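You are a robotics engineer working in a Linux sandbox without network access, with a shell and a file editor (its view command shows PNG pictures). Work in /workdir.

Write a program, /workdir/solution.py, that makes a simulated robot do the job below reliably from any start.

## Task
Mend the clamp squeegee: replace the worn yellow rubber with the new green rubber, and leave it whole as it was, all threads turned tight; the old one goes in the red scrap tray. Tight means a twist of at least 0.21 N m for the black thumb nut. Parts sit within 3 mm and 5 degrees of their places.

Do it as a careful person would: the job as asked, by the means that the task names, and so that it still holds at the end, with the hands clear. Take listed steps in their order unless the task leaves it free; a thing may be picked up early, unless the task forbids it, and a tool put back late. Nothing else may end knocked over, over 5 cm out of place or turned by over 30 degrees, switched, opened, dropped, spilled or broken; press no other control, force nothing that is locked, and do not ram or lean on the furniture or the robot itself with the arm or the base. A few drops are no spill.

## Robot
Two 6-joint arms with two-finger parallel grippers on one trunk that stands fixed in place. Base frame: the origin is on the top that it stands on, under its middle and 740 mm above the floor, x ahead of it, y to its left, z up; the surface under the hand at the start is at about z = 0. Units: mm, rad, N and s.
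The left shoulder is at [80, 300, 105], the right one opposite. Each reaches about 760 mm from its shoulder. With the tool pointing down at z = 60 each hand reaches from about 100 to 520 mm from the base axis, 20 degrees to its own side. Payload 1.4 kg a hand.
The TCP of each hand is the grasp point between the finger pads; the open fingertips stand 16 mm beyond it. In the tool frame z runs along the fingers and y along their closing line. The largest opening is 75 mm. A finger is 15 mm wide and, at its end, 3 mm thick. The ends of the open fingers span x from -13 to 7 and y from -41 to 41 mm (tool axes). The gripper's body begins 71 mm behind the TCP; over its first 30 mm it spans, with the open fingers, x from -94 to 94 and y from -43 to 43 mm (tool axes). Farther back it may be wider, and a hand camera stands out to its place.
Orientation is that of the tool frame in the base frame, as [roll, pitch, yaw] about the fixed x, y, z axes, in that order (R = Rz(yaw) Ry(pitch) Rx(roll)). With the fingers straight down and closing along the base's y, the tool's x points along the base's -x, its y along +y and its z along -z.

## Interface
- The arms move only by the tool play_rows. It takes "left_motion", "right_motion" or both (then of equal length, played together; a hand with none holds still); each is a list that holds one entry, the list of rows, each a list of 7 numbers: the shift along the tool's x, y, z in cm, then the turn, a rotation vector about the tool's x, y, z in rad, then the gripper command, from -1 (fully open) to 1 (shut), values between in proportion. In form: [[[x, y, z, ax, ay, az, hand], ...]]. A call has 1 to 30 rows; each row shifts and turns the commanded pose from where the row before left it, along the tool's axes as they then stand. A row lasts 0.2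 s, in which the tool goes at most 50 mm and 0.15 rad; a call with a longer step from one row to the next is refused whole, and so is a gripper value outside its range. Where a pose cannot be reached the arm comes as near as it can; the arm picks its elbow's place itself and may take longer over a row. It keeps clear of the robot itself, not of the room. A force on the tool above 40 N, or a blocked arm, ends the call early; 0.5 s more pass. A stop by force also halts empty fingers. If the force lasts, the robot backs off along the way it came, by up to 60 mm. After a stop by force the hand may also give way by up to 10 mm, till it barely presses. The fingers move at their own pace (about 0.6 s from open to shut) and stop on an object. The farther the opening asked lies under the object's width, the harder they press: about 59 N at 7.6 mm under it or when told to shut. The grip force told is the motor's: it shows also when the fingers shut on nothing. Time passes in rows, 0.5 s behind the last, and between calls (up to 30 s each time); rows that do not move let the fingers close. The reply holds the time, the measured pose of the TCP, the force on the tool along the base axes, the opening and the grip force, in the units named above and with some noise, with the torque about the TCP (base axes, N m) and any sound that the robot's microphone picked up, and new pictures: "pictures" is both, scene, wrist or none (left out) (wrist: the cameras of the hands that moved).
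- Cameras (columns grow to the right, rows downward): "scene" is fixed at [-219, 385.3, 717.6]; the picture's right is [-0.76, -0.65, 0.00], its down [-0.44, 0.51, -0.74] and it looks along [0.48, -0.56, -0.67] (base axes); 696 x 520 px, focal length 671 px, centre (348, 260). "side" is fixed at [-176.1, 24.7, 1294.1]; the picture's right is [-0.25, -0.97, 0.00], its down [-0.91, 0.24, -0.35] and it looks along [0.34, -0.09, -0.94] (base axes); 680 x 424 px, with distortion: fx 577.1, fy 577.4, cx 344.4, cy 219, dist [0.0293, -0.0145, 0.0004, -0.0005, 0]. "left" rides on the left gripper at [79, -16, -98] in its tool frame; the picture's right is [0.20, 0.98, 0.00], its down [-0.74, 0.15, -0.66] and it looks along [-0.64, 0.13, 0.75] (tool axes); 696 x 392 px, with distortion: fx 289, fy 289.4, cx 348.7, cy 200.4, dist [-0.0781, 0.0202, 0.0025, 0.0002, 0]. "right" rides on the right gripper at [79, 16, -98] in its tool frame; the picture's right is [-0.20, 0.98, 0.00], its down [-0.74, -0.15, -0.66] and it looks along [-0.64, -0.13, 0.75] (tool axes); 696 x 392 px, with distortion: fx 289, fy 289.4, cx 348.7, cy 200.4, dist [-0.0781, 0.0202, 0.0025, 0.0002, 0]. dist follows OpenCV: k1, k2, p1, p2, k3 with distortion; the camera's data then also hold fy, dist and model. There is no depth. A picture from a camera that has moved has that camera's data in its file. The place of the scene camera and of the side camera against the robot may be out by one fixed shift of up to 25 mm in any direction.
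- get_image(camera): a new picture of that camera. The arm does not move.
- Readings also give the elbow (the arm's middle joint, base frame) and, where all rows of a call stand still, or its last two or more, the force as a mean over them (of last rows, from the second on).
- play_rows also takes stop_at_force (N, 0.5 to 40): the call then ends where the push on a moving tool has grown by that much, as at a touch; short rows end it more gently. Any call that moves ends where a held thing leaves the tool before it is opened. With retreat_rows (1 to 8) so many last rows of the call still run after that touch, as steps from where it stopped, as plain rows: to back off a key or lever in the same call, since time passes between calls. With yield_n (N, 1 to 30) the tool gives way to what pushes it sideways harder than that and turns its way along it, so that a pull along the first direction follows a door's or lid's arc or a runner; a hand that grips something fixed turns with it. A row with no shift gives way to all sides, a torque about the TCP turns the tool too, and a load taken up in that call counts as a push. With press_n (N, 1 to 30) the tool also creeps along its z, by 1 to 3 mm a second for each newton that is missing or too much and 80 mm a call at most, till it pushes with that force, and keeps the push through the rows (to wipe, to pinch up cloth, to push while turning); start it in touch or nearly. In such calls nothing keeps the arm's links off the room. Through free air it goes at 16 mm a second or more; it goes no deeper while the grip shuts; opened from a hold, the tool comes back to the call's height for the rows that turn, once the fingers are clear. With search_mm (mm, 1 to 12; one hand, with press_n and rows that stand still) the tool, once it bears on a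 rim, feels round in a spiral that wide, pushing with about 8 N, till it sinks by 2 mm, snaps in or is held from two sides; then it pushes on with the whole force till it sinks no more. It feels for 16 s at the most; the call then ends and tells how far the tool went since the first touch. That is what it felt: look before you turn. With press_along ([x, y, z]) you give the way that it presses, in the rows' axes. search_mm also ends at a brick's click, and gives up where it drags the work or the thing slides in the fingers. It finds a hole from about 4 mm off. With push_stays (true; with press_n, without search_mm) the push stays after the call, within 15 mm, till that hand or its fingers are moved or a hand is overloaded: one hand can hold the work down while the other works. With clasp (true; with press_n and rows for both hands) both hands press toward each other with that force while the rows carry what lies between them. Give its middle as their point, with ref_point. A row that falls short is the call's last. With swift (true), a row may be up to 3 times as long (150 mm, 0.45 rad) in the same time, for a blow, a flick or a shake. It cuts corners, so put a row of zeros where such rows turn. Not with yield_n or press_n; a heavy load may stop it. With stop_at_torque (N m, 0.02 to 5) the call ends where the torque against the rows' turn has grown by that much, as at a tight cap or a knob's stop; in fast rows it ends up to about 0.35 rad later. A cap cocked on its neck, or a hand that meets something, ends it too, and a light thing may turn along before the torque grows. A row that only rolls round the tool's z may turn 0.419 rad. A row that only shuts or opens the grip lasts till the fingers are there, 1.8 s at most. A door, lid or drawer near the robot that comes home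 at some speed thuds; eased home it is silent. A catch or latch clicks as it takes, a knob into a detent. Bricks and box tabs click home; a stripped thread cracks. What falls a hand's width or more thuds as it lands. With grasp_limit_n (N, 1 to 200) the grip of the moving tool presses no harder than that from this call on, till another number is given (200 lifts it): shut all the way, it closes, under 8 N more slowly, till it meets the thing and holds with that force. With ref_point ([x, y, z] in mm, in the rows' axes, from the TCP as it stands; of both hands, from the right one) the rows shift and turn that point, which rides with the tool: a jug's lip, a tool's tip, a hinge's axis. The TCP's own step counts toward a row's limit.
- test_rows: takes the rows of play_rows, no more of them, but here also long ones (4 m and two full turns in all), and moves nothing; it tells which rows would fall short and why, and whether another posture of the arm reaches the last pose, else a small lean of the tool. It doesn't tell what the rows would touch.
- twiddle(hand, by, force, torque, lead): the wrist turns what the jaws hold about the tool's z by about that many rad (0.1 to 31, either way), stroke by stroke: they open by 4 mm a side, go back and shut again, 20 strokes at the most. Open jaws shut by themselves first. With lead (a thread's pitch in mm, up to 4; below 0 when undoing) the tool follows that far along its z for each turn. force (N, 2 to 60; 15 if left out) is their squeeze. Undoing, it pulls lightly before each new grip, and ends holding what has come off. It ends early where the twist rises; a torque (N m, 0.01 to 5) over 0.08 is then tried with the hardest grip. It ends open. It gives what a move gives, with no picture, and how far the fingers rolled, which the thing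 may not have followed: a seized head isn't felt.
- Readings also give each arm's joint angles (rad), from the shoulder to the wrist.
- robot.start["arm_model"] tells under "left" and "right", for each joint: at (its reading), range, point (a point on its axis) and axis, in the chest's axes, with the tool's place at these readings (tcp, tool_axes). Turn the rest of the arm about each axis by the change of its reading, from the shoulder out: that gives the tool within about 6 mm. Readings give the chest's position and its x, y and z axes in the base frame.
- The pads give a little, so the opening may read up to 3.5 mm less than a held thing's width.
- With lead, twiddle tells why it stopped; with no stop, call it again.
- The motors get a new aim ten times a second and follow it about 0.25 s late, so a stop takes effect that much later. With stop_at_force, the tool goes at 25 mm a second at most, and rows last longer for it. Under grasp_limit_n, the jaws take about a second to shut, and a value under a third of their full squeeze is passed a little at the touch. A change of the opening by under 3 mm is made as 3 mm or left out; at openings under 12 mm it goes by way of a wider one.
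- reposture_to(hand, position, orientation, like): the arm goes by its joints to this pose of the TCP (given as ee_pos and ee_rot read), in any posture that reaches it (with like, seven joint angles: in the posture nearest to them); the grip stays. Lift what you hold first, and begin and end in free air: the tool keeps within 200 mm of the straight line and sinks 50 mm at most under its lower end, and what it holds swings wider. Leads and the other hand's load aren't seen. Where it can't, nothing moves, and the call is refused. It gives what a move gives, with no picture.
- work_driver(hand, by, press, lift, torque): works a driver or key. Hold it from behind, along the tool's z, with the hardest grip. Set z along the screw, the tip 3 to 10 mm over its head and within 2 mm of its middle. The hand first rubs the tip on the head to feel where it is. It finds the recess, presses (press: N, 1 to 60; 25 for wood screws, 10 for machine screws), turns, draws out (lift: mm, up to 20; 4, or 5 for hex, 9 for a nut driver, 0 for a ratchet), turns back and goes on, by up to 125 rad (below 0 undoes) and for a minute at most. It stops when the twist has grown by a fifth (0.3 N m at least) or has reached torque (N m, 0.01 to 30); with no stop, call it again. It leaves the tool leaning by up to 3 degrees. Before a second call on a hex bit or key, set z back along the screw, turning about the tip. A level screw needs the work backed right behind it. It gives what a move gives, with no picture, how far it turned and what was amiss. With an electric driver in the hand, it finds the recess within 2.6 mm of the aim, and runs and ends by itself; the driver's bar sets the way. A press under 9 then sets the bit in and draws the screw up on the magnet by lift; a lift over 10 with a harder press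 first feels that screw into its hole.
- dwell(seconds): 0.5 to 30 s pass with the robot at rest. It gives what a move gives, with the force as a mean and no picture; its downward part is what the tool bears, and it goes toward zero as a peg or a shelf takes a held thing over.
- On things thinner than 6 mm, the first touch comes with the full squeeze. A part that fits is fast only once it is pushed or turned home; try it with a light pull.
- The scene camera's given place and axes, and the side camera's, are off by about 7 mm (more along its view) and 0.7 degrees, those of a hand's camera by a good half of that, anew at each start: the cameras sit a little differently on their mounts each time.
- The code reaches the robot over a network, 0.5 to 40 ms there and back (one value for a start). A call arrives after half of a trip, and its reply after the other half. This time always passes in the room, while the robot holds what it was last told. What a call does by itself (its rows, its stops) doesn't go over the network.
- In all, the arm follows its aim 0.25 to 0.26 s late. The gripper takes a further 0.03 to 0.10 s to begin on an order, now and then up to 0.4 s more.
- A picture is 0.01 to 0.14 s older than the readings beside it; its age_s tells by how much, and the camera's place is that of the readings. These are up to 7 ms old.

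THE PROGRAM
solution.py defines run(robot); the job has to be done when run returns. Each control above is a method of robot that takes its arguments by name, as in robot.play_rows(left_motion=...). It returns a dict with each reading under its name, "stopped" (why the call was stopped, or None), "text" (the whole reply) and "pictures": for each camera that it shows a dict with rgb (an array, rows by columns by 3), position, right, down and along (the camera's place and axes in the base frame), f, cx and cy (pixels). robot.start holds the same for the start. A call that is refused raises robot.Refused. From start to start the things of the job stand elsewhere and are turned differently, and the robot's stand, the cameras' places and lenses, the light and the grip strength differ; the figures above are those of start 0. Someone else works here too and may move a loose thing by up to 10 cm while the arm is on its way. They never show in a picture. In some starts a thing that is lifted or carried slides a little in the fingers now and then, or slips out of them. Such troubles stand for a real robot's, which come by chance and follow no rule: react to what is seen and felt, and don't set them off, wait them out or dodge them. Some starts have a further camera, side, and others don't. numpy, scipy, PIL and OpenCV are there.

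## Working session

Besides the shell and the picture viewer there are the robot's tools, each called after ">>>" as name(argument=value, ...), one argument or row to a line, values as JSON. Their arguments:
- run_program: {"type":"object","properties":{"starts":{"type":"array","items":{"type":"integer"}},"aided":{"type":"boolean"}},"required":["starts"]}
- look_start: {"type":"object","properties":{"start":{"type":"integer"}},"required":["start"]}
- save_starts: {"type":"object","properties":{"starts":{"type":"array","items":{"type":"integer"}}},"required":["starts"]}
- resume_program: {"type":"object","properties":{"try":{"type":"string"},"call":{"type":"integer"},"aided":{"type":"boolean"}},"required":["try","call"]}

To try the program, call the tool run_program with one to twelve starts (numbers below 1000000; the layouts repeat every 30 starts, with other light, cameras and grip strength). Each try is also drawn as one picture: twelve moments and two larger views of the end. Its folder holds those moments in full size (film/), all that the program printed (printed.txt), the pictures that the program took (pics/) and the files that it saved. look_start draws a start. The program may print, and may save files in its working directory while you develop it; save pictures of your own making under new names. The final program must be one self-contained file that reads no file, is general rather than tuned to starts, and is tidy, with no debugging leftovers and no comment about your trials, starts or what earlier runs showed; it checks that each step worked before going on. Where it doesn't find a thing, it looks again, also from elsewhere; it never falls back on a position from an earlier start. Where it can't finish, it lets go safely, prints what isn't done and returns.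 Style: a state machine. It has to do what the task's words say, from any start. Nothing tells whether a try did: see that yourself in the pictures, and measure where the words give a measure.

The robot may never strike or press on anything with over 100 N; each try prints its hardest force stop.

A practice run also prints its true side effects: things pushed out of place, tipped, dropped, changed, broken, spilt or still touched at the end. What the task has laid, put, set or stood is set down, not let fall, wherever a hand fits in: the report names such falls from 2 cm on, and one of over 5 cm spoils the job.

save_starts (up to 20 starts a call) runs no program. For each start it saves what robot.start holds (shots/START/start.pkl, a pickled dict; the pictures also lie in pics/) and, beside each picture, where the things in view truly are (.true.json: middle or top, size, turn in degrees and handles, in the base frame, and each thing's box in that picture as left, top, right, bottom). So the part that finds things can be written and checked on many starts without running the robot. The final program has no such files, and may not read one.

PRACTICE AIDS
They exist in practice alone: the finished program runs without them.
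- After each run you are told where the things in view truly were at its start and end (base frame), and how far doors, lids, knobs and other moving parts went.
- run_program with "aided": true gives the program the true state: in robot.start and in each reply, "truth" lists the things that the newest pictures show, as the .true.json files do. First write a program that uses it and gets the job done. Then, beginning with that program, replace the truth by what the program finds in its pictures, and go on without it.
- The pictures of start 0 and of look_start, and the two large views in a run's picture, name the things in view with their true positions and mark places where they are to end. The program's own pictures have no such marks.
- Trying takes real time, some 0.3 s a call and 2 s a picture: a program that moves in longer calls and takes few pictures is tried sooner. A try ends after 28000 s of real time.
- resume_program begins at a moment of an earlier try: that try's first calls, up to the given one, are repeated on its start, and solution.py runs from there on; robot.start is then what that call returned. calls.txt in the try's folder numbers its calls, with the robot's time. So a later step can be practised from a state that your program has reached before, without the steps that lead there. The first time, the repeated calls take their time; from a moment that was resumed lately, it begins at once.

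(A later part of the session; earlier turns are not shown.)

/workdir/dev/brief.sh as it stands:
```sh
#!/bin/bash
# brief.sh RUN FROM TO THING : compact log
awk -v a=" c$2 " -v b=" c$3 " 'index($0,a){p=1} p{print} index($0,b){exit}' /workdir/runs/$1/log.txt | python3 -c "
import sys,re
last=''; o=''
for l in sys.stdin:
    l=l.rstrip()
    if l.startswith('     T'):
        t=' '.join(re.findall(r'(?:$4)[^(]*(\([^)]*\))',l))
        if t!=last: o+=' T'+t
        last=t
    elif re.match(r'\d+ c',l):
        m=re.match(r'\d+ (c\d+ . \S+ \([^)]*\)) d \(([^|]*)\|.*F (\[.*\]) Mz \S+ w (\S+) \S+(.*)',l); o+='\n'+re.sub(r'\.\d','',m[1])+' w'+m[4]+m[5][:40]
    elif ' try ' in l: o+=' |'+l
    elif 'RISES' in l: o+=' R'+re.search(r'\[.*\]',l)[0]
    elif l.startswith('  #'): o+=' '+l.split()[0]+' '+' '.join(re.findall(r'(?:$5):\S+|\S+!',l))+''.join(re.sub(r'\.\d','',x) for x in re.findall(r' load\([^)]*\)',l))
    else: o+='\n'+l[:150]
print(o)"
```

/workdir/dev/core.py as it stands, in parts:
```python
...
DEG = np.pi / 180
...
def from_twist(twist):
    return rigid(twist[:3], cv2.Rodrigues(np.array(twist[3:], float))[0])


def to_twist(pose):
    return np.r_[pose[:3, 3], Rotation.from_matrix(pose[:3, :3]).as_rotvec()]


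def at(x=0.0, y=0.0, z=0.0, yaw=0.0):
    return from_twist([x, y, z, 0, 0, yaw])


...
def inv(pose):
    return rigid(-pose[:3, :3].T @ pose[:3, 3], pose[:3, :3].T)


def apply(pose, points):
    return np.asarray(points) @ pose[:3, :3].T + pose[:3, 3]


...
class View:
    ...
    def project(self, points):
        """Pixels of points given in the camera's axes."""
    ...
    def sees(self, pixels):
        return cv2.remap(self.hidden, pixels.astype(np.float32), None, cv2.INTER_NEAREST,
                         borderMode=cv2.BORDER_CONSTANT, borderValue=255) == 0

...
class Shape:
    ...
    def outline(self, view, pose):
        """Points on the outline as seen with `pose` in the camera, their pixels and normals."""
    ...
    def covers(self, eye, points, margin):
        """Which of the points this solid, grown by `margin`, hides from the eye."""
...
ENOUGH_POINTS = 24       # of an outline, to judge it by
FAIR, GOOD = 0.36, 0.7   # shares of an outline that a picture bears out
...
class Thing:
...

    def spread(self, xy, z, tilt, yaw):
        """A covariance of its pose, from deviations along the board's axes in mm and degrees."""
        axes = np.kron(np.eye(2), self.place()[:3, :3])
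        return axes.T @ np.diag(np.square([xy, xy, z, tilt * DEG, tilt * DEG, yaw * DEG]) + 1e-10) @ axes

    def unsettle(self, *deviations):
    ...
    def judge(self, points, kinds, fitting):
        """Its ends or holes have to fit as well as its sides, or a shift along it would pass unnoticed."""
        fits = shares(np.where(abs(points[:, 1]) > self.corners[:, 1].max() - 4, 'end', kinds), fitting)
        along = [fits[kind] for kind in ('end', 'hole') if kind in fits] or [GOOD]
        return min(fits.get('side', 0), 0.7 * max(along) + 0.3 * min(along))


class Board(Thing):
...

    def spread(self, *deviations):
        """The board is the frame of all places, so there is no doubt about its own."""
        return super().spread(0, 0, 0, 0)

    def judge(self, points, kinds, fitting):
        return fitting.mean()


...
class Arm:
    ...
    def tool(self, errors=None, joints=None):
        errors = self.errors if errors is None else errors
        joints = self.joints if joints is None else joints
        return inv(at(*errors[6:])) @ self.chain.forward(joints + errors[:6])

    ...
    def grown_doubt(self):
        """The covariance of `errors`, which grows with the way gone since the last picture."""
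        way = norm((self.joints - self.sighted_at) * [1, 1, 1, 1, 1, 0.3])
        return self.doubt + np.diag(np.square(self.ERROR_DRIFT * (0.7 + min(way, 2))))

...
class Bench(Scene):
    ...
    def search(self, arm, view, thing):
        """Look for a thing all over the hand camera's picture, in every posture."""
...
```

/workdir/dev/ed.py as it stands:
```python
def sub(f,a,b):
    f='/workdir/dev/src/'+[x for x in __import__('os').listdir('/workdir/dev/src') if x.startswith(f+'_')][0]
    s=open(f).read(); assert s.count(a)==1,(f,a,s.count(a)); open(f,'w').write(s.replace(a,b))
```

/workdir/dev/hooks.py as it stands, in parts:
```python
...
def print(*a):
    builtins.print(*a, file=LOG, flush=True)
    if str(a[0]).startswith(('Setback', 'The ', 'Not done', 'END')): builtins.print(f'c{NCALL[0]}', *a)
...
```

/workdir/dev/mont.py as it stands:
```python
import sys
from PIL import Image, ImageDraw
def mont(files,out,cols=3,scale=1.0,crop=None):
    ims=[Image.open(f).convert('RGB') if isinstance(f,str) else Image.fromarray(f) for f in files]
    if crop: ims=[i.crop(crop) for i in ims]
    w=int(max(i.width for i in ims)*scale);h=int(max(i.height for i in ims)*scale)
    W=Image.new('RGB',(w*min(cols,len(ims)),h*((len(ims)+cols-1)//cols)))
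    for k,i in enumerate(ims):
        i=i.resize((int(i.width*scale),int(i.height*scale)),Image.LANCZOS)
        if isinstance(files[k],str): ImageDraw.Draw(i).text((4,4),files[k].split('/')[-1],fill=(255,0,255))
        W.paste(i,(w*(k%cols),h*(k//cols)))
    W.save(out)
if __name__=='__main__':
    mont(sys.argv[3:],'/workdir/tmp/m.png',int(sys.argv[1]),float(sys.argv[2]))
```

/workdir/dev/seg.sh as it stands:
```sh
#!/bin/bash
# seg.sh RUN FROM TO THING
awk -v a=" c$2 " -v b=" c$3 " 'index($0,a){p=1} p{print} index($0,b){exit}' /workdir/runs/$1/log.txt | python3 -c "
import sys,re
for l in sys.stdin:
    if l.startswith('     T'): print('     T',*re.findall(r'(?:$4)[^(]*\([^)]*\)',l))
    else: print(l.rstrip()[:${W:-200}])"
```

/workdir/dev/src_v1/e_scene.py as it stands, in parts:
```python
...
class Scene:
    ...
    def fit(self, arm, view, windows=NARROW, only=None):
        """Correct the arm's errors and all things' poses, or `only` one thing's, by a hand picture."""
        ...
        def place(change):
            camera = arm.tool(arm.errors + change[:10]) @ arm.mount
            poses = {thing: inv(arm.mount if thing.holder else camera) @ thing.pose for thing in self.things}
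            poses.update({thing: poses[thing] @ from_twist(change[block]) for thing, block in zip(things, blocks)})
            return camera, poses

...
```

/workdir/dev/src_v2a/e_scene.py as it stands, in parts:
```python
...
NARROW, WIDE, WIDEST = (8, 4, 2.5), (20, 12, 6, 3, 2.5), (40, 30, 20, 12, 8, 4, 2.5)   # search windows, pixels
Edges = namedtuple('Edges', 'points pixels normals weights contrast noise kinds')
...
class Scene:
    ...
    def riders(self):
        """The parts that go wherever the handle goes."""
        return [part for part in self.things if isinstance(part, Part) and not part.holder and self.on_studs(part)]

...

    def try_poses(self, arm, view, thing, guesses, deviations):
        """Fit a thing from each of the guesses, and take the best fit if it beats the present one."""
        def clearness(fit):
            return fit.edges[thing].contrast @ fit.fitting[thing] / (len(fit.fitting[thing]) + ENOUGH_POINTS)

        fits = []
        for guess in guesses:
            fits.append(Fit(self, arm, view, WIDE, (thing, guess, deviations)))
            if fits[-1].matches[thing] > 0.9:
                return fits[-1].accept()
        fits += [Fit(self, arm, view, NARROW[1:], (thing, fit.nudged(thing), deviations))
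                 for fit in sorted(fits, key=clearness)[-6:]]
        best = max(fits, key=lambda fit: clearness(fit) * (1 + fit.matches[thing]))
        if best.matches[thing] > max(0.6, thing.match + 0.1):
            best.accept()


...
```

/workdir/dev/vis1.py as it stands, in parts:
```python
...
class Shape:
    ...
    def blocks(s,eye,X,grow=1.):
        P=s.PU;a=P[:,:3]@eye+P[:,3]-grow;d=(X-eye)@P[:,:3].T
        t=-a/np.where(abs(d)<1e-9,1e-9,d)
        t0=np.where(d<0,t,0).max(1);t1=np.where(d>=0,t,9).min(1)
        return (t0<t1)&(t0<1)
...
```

```bash
cd /workdir && dev/brief.sh 023_start34 128 180 blac n1 | sed 's#/play2##' | cut -c1-200
```

```text
c128 r grip_nut (-2 61 61 | 0 -0 -61) w39.6
c129 r grip_nut (-2 62 61 | 0 -0 -61) w26.6
c130 r turn_nut (-0 59 63 | -0 -0 127) w26.6
c131 r comes_off (-1 58 64 | 0 -0 128) w26.6
c132 r comes_off (-0 59 62 | -0 -0 128) w26.6
c133 r grip_nut (-0 58 62 | 0 -0 128) w39.6
c134 r grip_nut (-1 62 62 | 0 -0 -61) w39.6 #21 n1:1.00 T(-1 60 52 y-77 t0) (-72 -45 17 y18 t0)
c135 r grip_nut (-2 62 61 | 0 -0 -61) w26.2
c136 r turn_nut (-1 59 63 | -0 -0 128) w26.2
c137 r comes_off (-0 59 71 | -0 -0 128) w26.2
c138 r comes_off (-0 58 74 | 0 -0 128) w26.2 R[6.05 2.99]
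c139 r comes_off (-0 59 62 | -0 -0 128) w26.2
c140 r grip_nut (-0 59 62 | -0 -0 128) w40.3
c141 r grip_nut (-2 62 62 | 0 -0 -61) w40.3
c142 r grip_nut (-2 62 62 | 0 -0 -61) w26.6
c143 r turn_nut (-1 61 63 | -0 -1 125) w26.4
c144 r comes_off (0 59 70 | -0 -0 127) w26.4
c145 r comes_off (-0 58 75 | -0 -0 127) w26.4 R[7.01 4.35]
c146 r comes_off (0 59 65 | -0 -0 128) w26.4
c147 r grip_nut (0 59 64 | -0 0 128) w40.3
c148 r grip_nut (-1 62 62 | 0 -0 -61) w40.3
c149 r grip_nut (-2 62 62 | 0 -0 -61) w0.0
Setback (take off the left nut): the left nut is not in the fingers
===== RECOVER call 149
c150 r open_and_rise (-2 62 62 | 0 -0 -61) w40.1
c151 r open_and_rise (-1 64 79 | 0 0 -61) w40.1
===== UNDO_LEFT_NUT call 151
c152 r travel (-20 58 124 | -0 0 33) w74.9 #24 n1:0.00! T(26 -38 29 y267 t44) (-72 -45 17 y18 t0) |  #25 try n1:0.67 (9.5 -61.1 52.4 | 0.0 90.0 -6.3)
c153 r travel (-20 -61 125 | -0 0 52) w74.9 #26 n1:0.46 |  #27 try n1:0.66 (12.2 -36.6 51.7 | 0.0 90.0 -29.2)
c154 r travel (-19 -61 125 | 0 -0 -27) w74.9 #28 n1:0.50 |  #29 try n1:0.78 (9.4 -35.8 51.6 | 0.0 90.0 -6.9)
c155 r travel (-45 -0 125 | 0 0 28) w74.9 #30 n1:0.33 |  #31 try n1:0.83 (7.8 -37.6 51.5 | -0.0 90.0 0.8)
c156 r travel (23 -36 82 | 1 13 0) w43.0 #32 n1:0.00
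Setback (take off the left nut): the left nut is not where it was
===== RECOVER call 156
c157 r open_and_rise (24 -33 82 | 1 13 1) w43.0
===== UNDO_LEFT_NUT call 157
c158 r travel (-19 -37 124 | -0 0 17) w74.9 #33 n1:0.74
c159 r travel (23 -38 82 | 0 14 0) w43.0 #34 n1:0.00
c160 r align (23 -37 80 | 0 14 0) w43.0 #35 n1:0.00
c161 r align (17 -37 60 | -0 17 0) w43.0 #36 n1:0.00
c162 r pick (17 -37 60 | -0 17 0) w0.0
Setback (take off the left nut): the left nut is not in the fingers
===== RECOVER call 162
c163 r open_and_rise (18 -37 60 | -0 17 0) w40.1
c164 r open_and_rise (18 -37 79 | 0 14 -0) w40.1
===== UNDO_LEFT_NUT call 164
c165 r travel (-19 -37 125 | 0 -0 17) w74.9 #37 n1:0.68
c166 r travel (-19 -37 125 | -0 0 56) w74.9 #38 n1:0.48 |  #39 try n1:0.73 (9.2 -43.7 51.6 | -0.0 90.0 1.5)
c167 r travel (23 -43 85 | 1 13 1) w43.0 #40 n1:0.00
Setback (take off the left nut): the left nut is not where it was
===== RECOVER call 167
c168 r open_and_rise (24 -41 83 | 0 13 1) w43.0
===== UNDO_LEFT_NUT call 168
c169 r travel (-19 -43 125 | 0 -0 15) w74.9 #41 n1:0.69 |  #42 try n1:0.83 (8.9 -77.8 51.6 | 0.0 90.0 -2.3)
c170 r travel (-19 -78 124 | 0 0 49) w74.9 #43 n1:0.55 |  #44 try n1:0.84 (32.5 -38.1 16.3 | 0.0 -0.0 0.2)
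c171 r travel (-20 -79 125 | -0 -0 -30) w74.9 #45 n1:0.54 |  #46 try n1:0.72 (9.5 -36.5 51.7 | 0.0 90.0 -4.6)
c172 r travel (-44 -0 125 | -0 0 28) w74.9 #47 n1:0.54 |  #48 try n1:0.71 (83.8 91.0 54.5 | upside 180)
c173 r travel (-21 92 125 | 0 -0 70) w74.9 #49 n1:0.17! |  #50 try n1:0.63 (3.5 282.7 12.1 | -0.1 0.1 0.2)
c174 r travel (-19 91 124 | 0 0 -9) w74.9 #51 n1:0.09! |  #52 try n1:0.65 (8.2 30.1 52.3 | 0.0 89.9 4.4)
c175 r travel (-120 -60 140 | 0 -0 91) w74.9 #53 n1:0.09
c176 r travel (-108 59 134 | -0 0 57) w74.9 #54 n1:0.59
c177 r travel (-21 29 125 | 0 -0 67) w74.9 #55 n1:0.00! |  #56 try n1:0.75 (19.2 -38.0 30.3 | -0.0 90.0 -8.0)
c178 r travel (-19 29 123 | -0 0 -12) w74.9 #57 n1:0.20 |  #58 try n1:0.71 (8.9 -32.6 52.3 | 0.0 90.0 6.8)
c179 r travel (-71 -190 130 | -0 0 -0) w74.9 #59 n1:0.48 |  #60 try n1:0.74 (21.2 -53.5 51.5 | -0.0 90.1 -172.5)
c180 r travel (-19 -52 126 | -0 -0 53) w74.9
```

```bash
cd /workdir && W=250 dev/seg.sh 023_start34 135 147 'blac|sque|clam' | cut -c1-230; python3 dev/mont.py 2 0.8 runs/023_start34/fit/0{22,23,25}.jpg runs/023_start47/fit/1{10,12,59}.jpg
```

```text
280 c135 r grip_nut/play2 (-2.7 62.7 61.8 | 0.2 -0.4 -61.5) d (0.4 0.0 -0.5 | 0.3 -0.4 -0.2) F [0.5 0.1 0. ] Mz 0.01 w 26.2 50.7
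283 c136 r turn_nut/play2 (-1.0 59.3 63.1 | -0.4 -0.3 128.0) d (2.9 0.3 0.3 | -0.4 -0.3 0.2) F [0.6 0.6 0.6] Mz -0.05 w 26.2 50.5
284 c137 r comes_off/play2 (-0.7 59.8 71.3 | -0.1 -0.2 128.1) d (3.0 -0.3 0.2 | -0.1 -0.2 0.4) F [-0.5 -0.6 -0.7] Mz -0.01 w 26.2 51.6
285 c138 r comes_off/play2 (-0.8 58.9 74.7 | 0.2 -0.2 128.2) d (2.4 0.3 -0.4 | 0.1 -0.2 0.4) F [-1.1  0.1 -0.8] Mz 0.01 w 26.2 51.2
  #22 RISES [6.05 2.99] B:0.99 H:0.43 old:0.70 new:0.86 bar:0.60 n0:1.00 n1:0.91
288 c139 r comes_off/play2 (-0.9 59.6 62.6 | -0.1 -0.2 128.4) d (3.0 -0.1 -0.5 | -0.1 -0.2 0.6) F [ 2.  -0.4 -0.1] Mz 0.01 w 26.2 50.6
288 c140 r grip_nut/play2 (-0.5 59.7 62.6 | -0.1 -0.2 128.4) d (2.8 -0.4 -0.5 | -0.2 -0.2 0.6) F [0.4 0.4 0.5] Mz -0.03 w 40.3 0.0
292 c141 r grip_nut/play2 (-2.1 62.7 62.2 | 0.4 -0.1 -61.6) d (0.4 0.3 -0.3 | 0.4 -0.1 -0.2) F [1.  0.4 1. ] Mz -0.01 w 40.3 0.0
292 c142 r grip_nut/play2 (-2.9 62.7 62.0 | 0.3 -0.1 -61.6) d (0.0 -0.4 -0.5 | 0.3 -0.1 -0.2) F [-0.1  0.4 -0. ] Mz 0.04 w 26.6 51.7
296 c143 r turn_nut/play2 (-1.5 61.0 63.4 | -0.7 -1.5 125.6) d (4.8 -0.2 0.4 | -0.7 -1.5 -2.1) F [0.1 1.4 0.8] Mz -0.3 w 26.4 51.6
297 c144 r comes_off/play2 (0.7 59.0 70.3 | -0.4 -0.5 127.3) d (1.8 -0.7 -1.1 | -0.4 -0.5 -0.3) F [-0.1 -0.4 -1.7] Mz 0.0 w 26.4 50.9
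298 c145 r comes_off/play2 (-0.3 58.7 75.0 | -0.2 -0.4 127.6) d (2.3 0.2 -0.4 | -0.2 -0.4 -0.1) F [ 0.6 -1.  -1. ] Mz -0.02 w 26.4 50.4
  #23 RISES [7.01 4.35] B:1.00 H:0.29! old:0.70 new:0.86 bar:0.70 n0:1.00 n1:1.00
300 c146 r comes_off/play2 (0.8 59.1 65.3 | -0.4 -0.3 128.0) d (1.9 -0.9 1.9 | -0.4 -0.3 0.3) F [-0.1  0.4  2.5] Mz -0.03 w 26.4 50.9
301 c147 r grip_nut/play2 (0.6 59.3 64.5 | -0.1 0.1 128.3) d (2.2 -0.9 1.1 | -0.1 0.1 0.6) F [-0.1  0.   0.7] Mz 0.01 w 40.3 0.1
```

View /workdir/tmp/m.png

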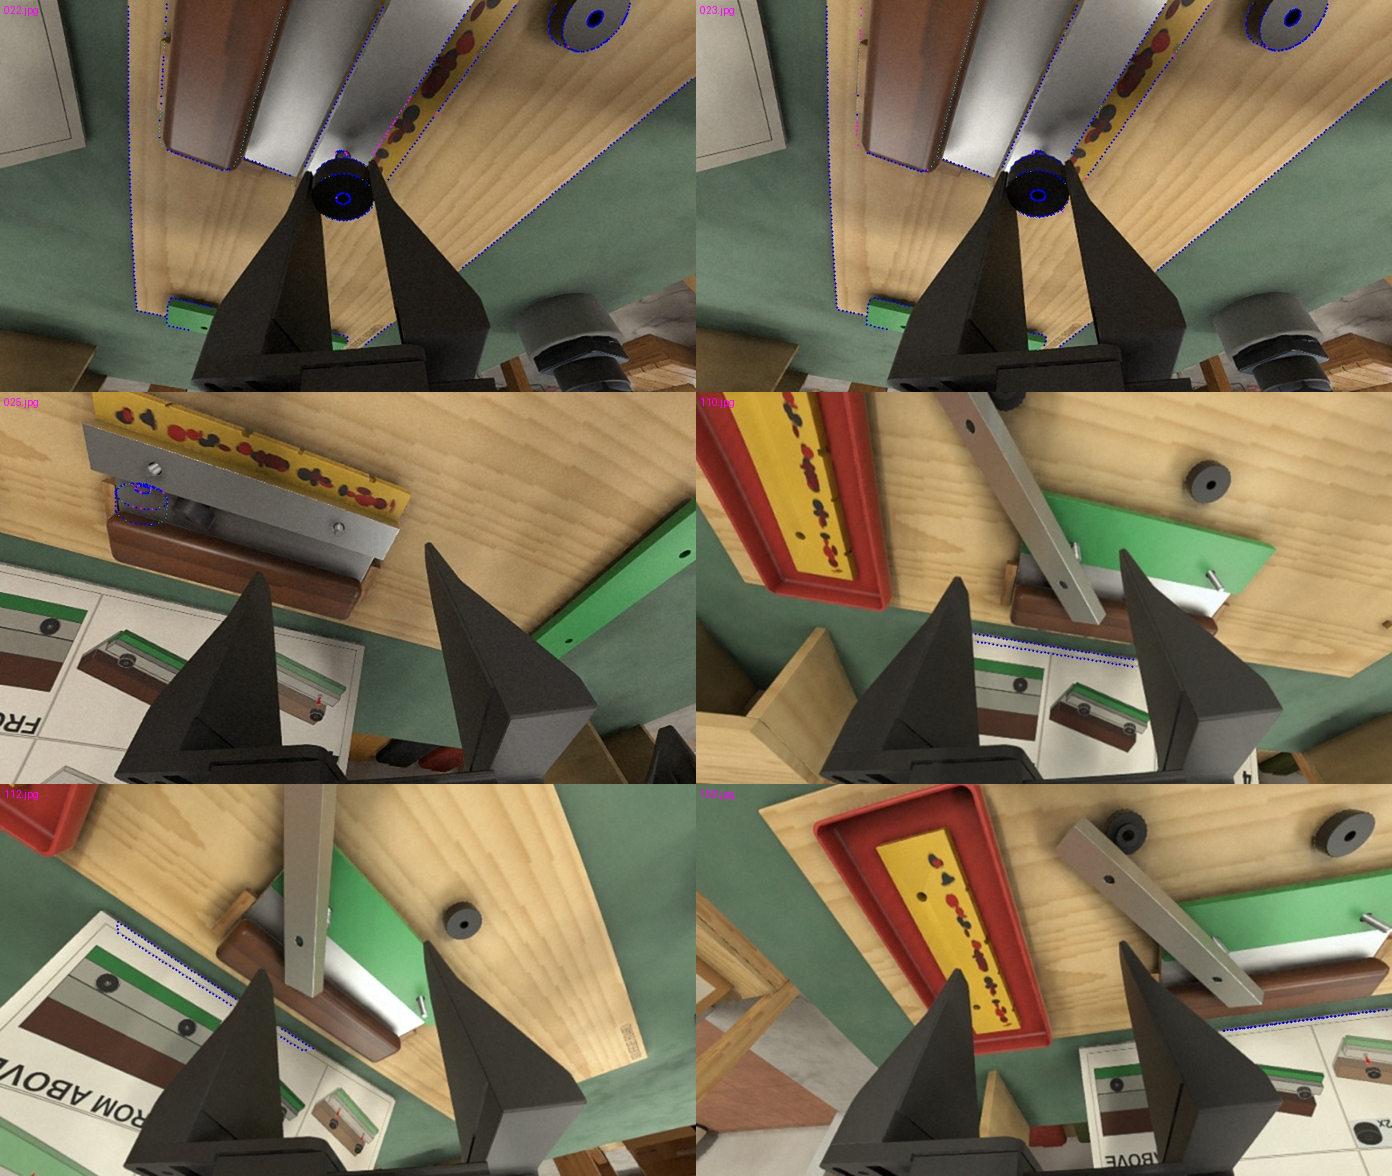

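```bash
cd /workdir && grep -H RISES runs/*/log.txt runs/*/printed.txt 2>/dev/null | python3 -c "
import sys,re
n=0
for l in sys.stdin:
    z=[float(x) for x in re.search(r'\[(.*?)\]',l)[1].split()]; n+=1
    if max(z)>1.3: print(l.strip()[:170])
print(n)"
python3 - <<'EOF'
import re,glob,numpy as np
A=[]
for r in sorted(glob.glob('/workdir/runs/018_*')+glob.glob('/workdir/runs/020_*')+glob.glob('/workdir/runs/023_*')):
    L=[l for l in open(r+'/log.txt') if re.match(r'\d+ c|  #\d+ RISES',l)]
    for i,l in enumerate(L):
        if 'comes_off' in l and 'turn_nut' in L[i-1]:
            z=lambda l: float(re.search(r'\(([^|]*)\|',l)[1].split()[2]); f=lambda l: float(re.search(r'F \[(.*?)\]',l)[1].split()[2])
            went='RISES' in L[i+2]
            A.append((z(l)-z(L[i-1]),f(l)-f(L[i-1]),z(L[i+1])-z(L[i-1]) if went else np.nan,f(L[i+1]) if went else np.nan))
A=np.array(A); print(len(A)); print(np.histogram(A[:,0],np.arange(-1,11,.5)))
w=~np.isnan(A[:,2]); print(np.histogram(A[w,2],np.arange(5,15,.5))); print(np.histogram(A[w,3],np.arange(-6,2,.5))); print(np.histogram(A[~w,1],np.arange(-9,2,.5)))
EOF
```

```text
runs/020_start15/log.txt:  #22 RISES [3.3  0.15] B:0.97 H:0.35 old:0.70 new:0.95 bar:0.47 n0:1.00 n1:1.00
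runs/020_start39/log.txt:  #23 RISES [ 1.33 -0.34] B:0.96 H:0.91 old:0.70 new:0.97 bar:0.96 n0:1.00 n1:1.00
runs/023_start34/log.txt:  #22 RISES [6.05 2.99] B:0.99 H:0.43 old:0.70 new:0.86 bar:0.60 n0:1.00 n1:0.91
runs/023_start34/log.txt:  #23 RISES [7.01 4.35] B:1.00 H:0.29! old:0.70 new:0.86 bar:0.70 n0:1.00 n1:1.00
runs/023_start39/log.txt:  #26 RISES [ 1.57 -0.31] B:0.99 H:0.77 old:0.70 new:1.00 bar:0.96 n0:1.00 n1:1.00
179
389
(array([  0,   0,  14, 116,  91,  39,  34,  10,  10,   6,   1,   0,   0,
         0,   2,   9,   1,  17,  16,   8,   4,   7,   2]), array([-1. , -0.5,  0. ,  0.5,  1. ,  1.5,  2. ,  2.5,  3. ,  3.5,  4. ,
        4.5,  5. ,  5.5,  6. ,  6.5,  7. ,  7.5,  8. ,  8.5,  9. ,  9.5,
       10. , 10.5]))
(array([ 0,  0,  0,  0,  0,  0,  0,  0,  0,  1,  1,  3,  8, 19, 23,  7,  4,
        0,  2]), array([ 5. ,  5.5,  6. ,  6.5,  7. ,  7.5,  8. ,  8.5,  9. ,  9.5, 10. ,
       10.5, 11. , 11.5, 12. , 12.5, 13. , 13.5, 14. , 14.5]))
(array([ 0,  0,  0,  0,  0,  0,  0,  0,  2, 10, 22, 24,  9,  1,  0]), array([-6. , -5.5, -5. , -4.5, -4. , -3.5, -3. , -2.5, -2. , -1.5, -1. ,
       -0.5,  0. ,  0.5,  1. ,  1.5]))
(array([31, 50, 56, 39, 24, 23, 10,  5,  2,  2,  1,  0,  0,  0,  0,  0,  0,
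        0,  0,  0,  0]), array([-9. , -8.5, -8. , -7.5, -7. , -6.5, -6. , -5.5, -5. , -4.5, -4. ,
       -3.5, -3. , -2.5, -2. , -1.5, -1. , -0.5,  0. ,  0.5,  1. ,  1.5]))
```

```bash
cd /workdir/dev && cp -r src src_v2b && cat > /tmp/e2.py <<'EOF'
from ed import sub
import re
sub('a', '''def apply(pose, points):''', '''def adjoint(pose):
    """The matrix that turns a twist in the pose's own axes into one in the outer axes."""
    rotation = pose[:3, :3]
    return np.block([[rotation, np.cross(pose[:3, 3], rotation.T).T], [np.zeros((3, 3)), rotation]])


def spread(pose, xy, z, tilt, yaw):
    """A covariance of a pose, from deviations along the outer axes in mm and degrees."""
    axes = np.kron(np.eye(2), pose[:3, :3])
    return axes.T @ np.diag(np.square([xy, xy, z, tilt * DEG, tilt * DEG, yaw * DEG]) + 1e-10) @ axes


def apply(pose, points):''')
sub('c', '''    def spread(self, xy, z, tilt, yaw):
        """A covariance of its pose, from deviations along the board's axes in mm and degrees."""
        axes = np.kron(np.eye(2), self.place()[:3, :3])
        return axes.T @ np.diag(np.square([xy, xy, z, tilt * DEG, tilt * DEG, yaw * DEG]) + 1e-10) @ axes
''', '''    def spread(self, *deviations):
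        return spread(self.place(), *deviations)
''')
s = open('src/e_scene.py').read()
s = s[:s.index('    def try_poses')].rstrip() + '''


def find_edges(view, thing, poses, window):
    """A thing's visible outline points, and the edges that the picture has near them."""
    pieces = [Edges(np.zeros((0, 3)), np.zeros((0, 2)), np.zeros((0, 2)), [], [], [], np.zeros(0, str))]
    for shape in (shape for shape in thing.shapes if shape.inner):
        points, pixels, normals = shape.outline(view, poses[thing])
        if not len(points):
            continue
        shown = view.sees(pixels[None])[0]
        for other, pose in poses.items():
            eye, targets = inv(pose)[:3, 3], apply(inv(pose) @ poses[thing], points)
            if other is thing and shape.solid and shape.inner == 'any':   # no edge shows against more of the same
                targets = 2 * targets - eye
            for cover in other.shapes:
                if cover.solid and cover is not shape and not (shape.hollow and other is thing):
                    shown &= ~cover.covers(eye, targets, -0.4 if other is thing else 0.6)
        if shown.any():
            points, pixels, normals = points[shown], pixels[shown], normals[shown]
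            offsets, quality, contrast = view.find_edges(pixels, normals, shape.inner, shape.outer, window)
            weights = quality * (quality > 0.2) / shape.noise ** 2
            pieces.append(Edges(points, pixels + offsets[:, None] * normals, normals, weights, contrast,
                                [shape.noise] * len(points), [shape.kind] * len(points)))
    return Edges(*map(np.concatenate, zip(*pieces)))


def misfit(view, edges, pose):
    """By how many pixels the points miss their edges, and how that varies with a twist in the camera's axes."""
    seen = apply(pose, edges.points)
    miss, *nudged = [((view.project(seen + nudge) - edges.pixels) * edges.normals).sum(1)
                     for nudge in (0, *1e-3 * np.eye(3))]
    pull = (np.array(nudged) - miss).T * 1e3
    return miss, np.c_[pull, np.cross(seen, pull)]


class Fit:
    """The `change` of some unknowns that lays outlines best on edges; `root` is a root of their covariance."""

    def __init__(self, root, windows):
        state = np.zeros(len(root))
        for window in windows:
            self.edges = self.measure(root @ state, window)
            trust = 0.15 * np.concatenate([edges.weights for edges in self.edges])
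            for tolerance in (window / 2, window / 4, window / 5):
                miss, slopes = map(np.concatenate, zip(*self.linearise(root @ state)))
                slopes = slopes @ root
                weighted = slopes.T * trust / (1 + (miss / max(tolerance, 0.7)) ** 2) ** 2
                information = weighted @ slopes + np.eye(len(root))
                state = state - np.linalg.solve(information, weighted @ miss + state)
        self.change, self.doubt, self.strain = root @ state, root @ np.linalg.solve(information, root.T), state @ state
        self.fitting = [(abs(miss) < 0.5 + 1.5 * edges.noise) & (edges.weights > 0)
                        for edges, (miss, _) in zip(self.edges, self.linearise(self.change))]

    def measure(self, change, window):
        """The edges near each outline."""
        raise NotImplementedError

    def linearise(self, change):
        """For each outline, by how many pixels its points miss their edges and how that varies with `change`."""
        raise NotImplementedError


class Update(Fit):
    """The arm's errors and all things' poses, fitted to one picture of its hand camera."""

    def __init__(self, scene, arm, view, windows):
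        self.scene, self.arm, self.view, self.riders = scene, arm, view, scene.riders()
        self.blocks = {thing: slice(10 + 6 * k, 16 + 6 * k) for k, thing in enumerate(scene.things)}
        doubts = [arm.grown_doubt(), *(thing.doubt for thing in scene.things)]
        super().__init__(block_diag(*map(np.linalg.cholesky, doubts)), windows)
        self.matches = {thing: thing.judge(edges.points, edges.kinds, fitting) if len(fitting) >= ENOUGH_POINTS else 0.0
                        for thing, edges, fitting in zip(scene.things, self.edges, self.fitting)}
        self.missed = [thing for thing, fitting in zip(scene.things, self.fitting)
                       if len(fitting) >= 2 * ENOUGH_POINTS and fitting.mean() < 0.3]
        self.merit = sum(map(sum, self.fitting)) - self.strain

    @classmethod
    def best(cls, scene, arm, view):
        return max((cls(scene, arm, view, windows) for windows in (NARROW, WIDE)), key=lambda fit: fit.merit)

    def camera(self, change):
        return self.arm.tool(self.arm.errors + change[:10]) @ self.arm.mount

    def poses(self, change):
        poses = {thing: thing.pose @ from_twist(change[block]) for thing, block in self.blocks.items()}
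        shift = poses[self.scene.handle] @ inv(self.scene.handle.pose)
        return {thing: shift @ pose if thing in self.riders else pose for thing, pose in poses.items()}

    def in_camera(self, change):
        camera = self.camera(change)
        return {thing: inv(self.arm.mount if thing.holder else camera) @ pose
                for thing, pose in self.poses(change).items()}

    def measure(self, change, window):
        poses = self.in_camera(change)
        return [find_edges(self.view, thing, poses, window) for thing in self.scene.things]

    def linearise(self, change):
        camera, poses = self.camera(change), self.in_camera(change)
        motion = np.array([to_twist(inv(camera) @ self.camera(change[:10] + 1e-5 * unit)) for unit in np.eye(10)]) * 1e5
        for thing, edges in zip(self.scene.things, self.edges):
            miss, slope = misfit(self.view, edges, poses[thing])
            slopes = np.zeros((len(miss), len(change)))
            for body in (thing, self.scene.handle) if thing in self.riders else (thing,):
                slopes[:, self.blocks[body]] = slope @ adjoint(poses[body])
            if not thing.holder:
                slopes[:, :10] = -slope @ motion.T
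            yield miss, slopes

    def accept(self):
        for thing, match in self.matches.items():
            thing.match, thing.lost = match, match <= FAIR and (thing.lost or thing in self.missed)
        seen = [thing for thing in self.scene.things if thing.seen]
        if any(not thing.holder for thing in seen):
            self.arm.errors, self.arm.doubt = self.arm.errors + self.change[:10], self.doubt[:10, :10]
            self.arm.sighted_at = self.arm.joints
        if any(thing in self.riders for thing in seen):
            seen.append(self.scene.handle)
        for thing, block in self.blocks.items():
            if thing in seen:
                thing.doubt = self.doubt[block, block]
            else:
                self.change[block] = 0
        for thing, pose in self.poses(self.change).items():
            thing.pose = from_twist(to_twist(pose))


class Trial(Fit):
    """One thing's pose, fitted from a guess to `sights`: pictures with the poses of their cameras."""

    def __init__(self, scene, sights, thing, guess, deviations, windows=WIDE):
        self.scene, self.sights, self.thing, self.guess, self.deviations = scene, sights, thing, guess, deviations
        super().__init__(np.linalg.cholesky(spread(guess, *deviations)), windows)
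        self.place = guess @ from_twist(self.change)
        self.matches = [thing.judge(edges.points, edges.kinds, fitting)
                        for edges, fitting in zip(self.edges, self.fitting) if len(fitting) >= ENOUGH_POINTS]
        self.match = np.mean(self.matches or [0])
        self.merit = (1 + self.match) * np.mean([edges.contrast @ fitting / (len(fitting) + ENOUGH_POINTS)
                                                 for edges, fitting in zip(self.edges, self.fitting)])

    def edges_at(self, place, window):
        places = {other: place if other is self.thing else other.place() for other in self.scene.things}
        return [find_edges(view, self.thing, {other: inv(camera) @ pose for other, pose in places.items()}, window)
                for view, camera in self.sights]

    def measure(self, change, window):
        return self.edges_at(self.guess @ from_twist(change), window)

    def linearise(self, change):
        for (view, camera), edges in zip(self.sights, self.edges):
            pose = inv(camera) @ self.guess @ from_twist(change)
            miss, slope = misfit(view, edges, pose)
            yield miss, slope @ adjoint(pose)

    def nudged(self):
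        """The trial anew, after a shift by a few millimetres to where most of the outline lies on edges."""
        guess = max((at(x, y) @ self.place for x, y in product(np.linspace(-6, 6, 9), repeat=2)),
                    key=lambda place: sum(edges.contrast.sum() for edges in self.edges_at(place, 2)))
        return Trial(self.scene, self.sights, self.thing, guess, self.deviations, NARROW[1:])

    def accept(self):
        thing = self.thing
        thing.pose = from_twist(to_twist(inv(thing.holder.tool()) @ self.place if thing.holder else self.place))
        thing.doubt, thing.match = self.doubt, self.match


def rank(trials):
    """The trials, best first, with the most promising also tried nudged."""
    ranked = sorted(trials, key=lambda trial: -trial.merit)
    if ranked[0].match < 0.9:
        ranked += [trial.nudged() for trial in ranked[:6]]
    return sorted(ranked, key=lambda trial: -trial.merit)

'''
open('src/e_scene.py', 'w').write(s)
EOF
PYTHONPATH=. python3 /tmp/e2.py; cat t_reg.py; grep -n "rank" src/*.py | head
```

```text
# re-fit recorded looks from their priors; also negative tests (thing displaced)
from off import *
import glob,sys,re
from multiprocessing import Pool
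def one(run):
    out=[]; L=open(f'/workdir/runs/{run}/log.txt').read()
    ids=[int(m) for m in re.findall(r'  #(\d+) \(',L)]
    if run in('020_start17','020_start39'): ids=[i for i in ids if i<=42]
    for i in ids:
        if not 28<i<92 or i%2: continue
        J,A,v=state(run,i,True); rec=pickle.load(open(f'/workdir/runs/{run}/fit/{i:03d}.pkl','rb'))
        fit=max((Fit(J,A,v,w) for w in (NARROW,WIDE)),key=Fit.merit); fit.accept()
        for t in (J.old,J.new,J.tray,J.bar):
            if len(fit.fitting[t])<60: continue
            neg=-1
            if t is not J.tray and i%6==0: neg=max(Fit(J,A,v,NARROW,(t,t.pose@d,(1,0,0,1))).matches[t] for d in (at(0,14),at(0,-14),at(14,0)))
            out.append((run,i,SHORT[t.name],rec['things'][t.name][2],fit.matches[t],norm((t.place()-rec['things'][t.name][0])[:3,3]),neg,norm((A.tool()-t.place())[:2,3])))
    return out
runs=[r.split('/')[-1] for r in sorted(glob.glob('/workdir/runs/020_*'))]
R=sum(Pool(2).map(one,runs),[]); pickle.dump(R,open('/workdir/tmp/reg.pkl','wb'))
for n in ('old','new','T','bar'):
    r=[x for x in R if x[2]==n and x[7]<40]; a=np.array([x[3:] for x in r])
    print(n,len(r),'was',np.percentile(a[:,0],[0,5,25,50]),'now',np.percentile(a[:,1],[0,5,25,50]),'moved',np.percentile(a[:,2],[50,95,100]),'neg',np.percentile(a[a[:,3]>=0,3],[50,90,100]) if n!='T' else '')
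    print('   ',[(x[0][4:],x[1],round(float(x[4]),2)) for x in sorted(r,key=lambda x:x[4])[:6]])
src/b_vision.py:137:        rank = np.arange(len(edge)) - (np.cumsum(counts) - counts)[edge] + 0.5
src/b_vision.py:139:        points = first[edge] + rank[:, None] * step
src/e_scene.py:253:def rank(trials):
src/e_scene.py:255:    ranked = sorted(trials, key=lambda trial: -trial.merit)
src/e_scene.py:256:    if ranked[0].match < 0.9:
src/e_scene.py:257:        ranked += [trial.nudged() for trial in ranked[:6]]
src/e_scene.py:258:    return sorted(ranked, key=lambda trial: -trial.merit)
```

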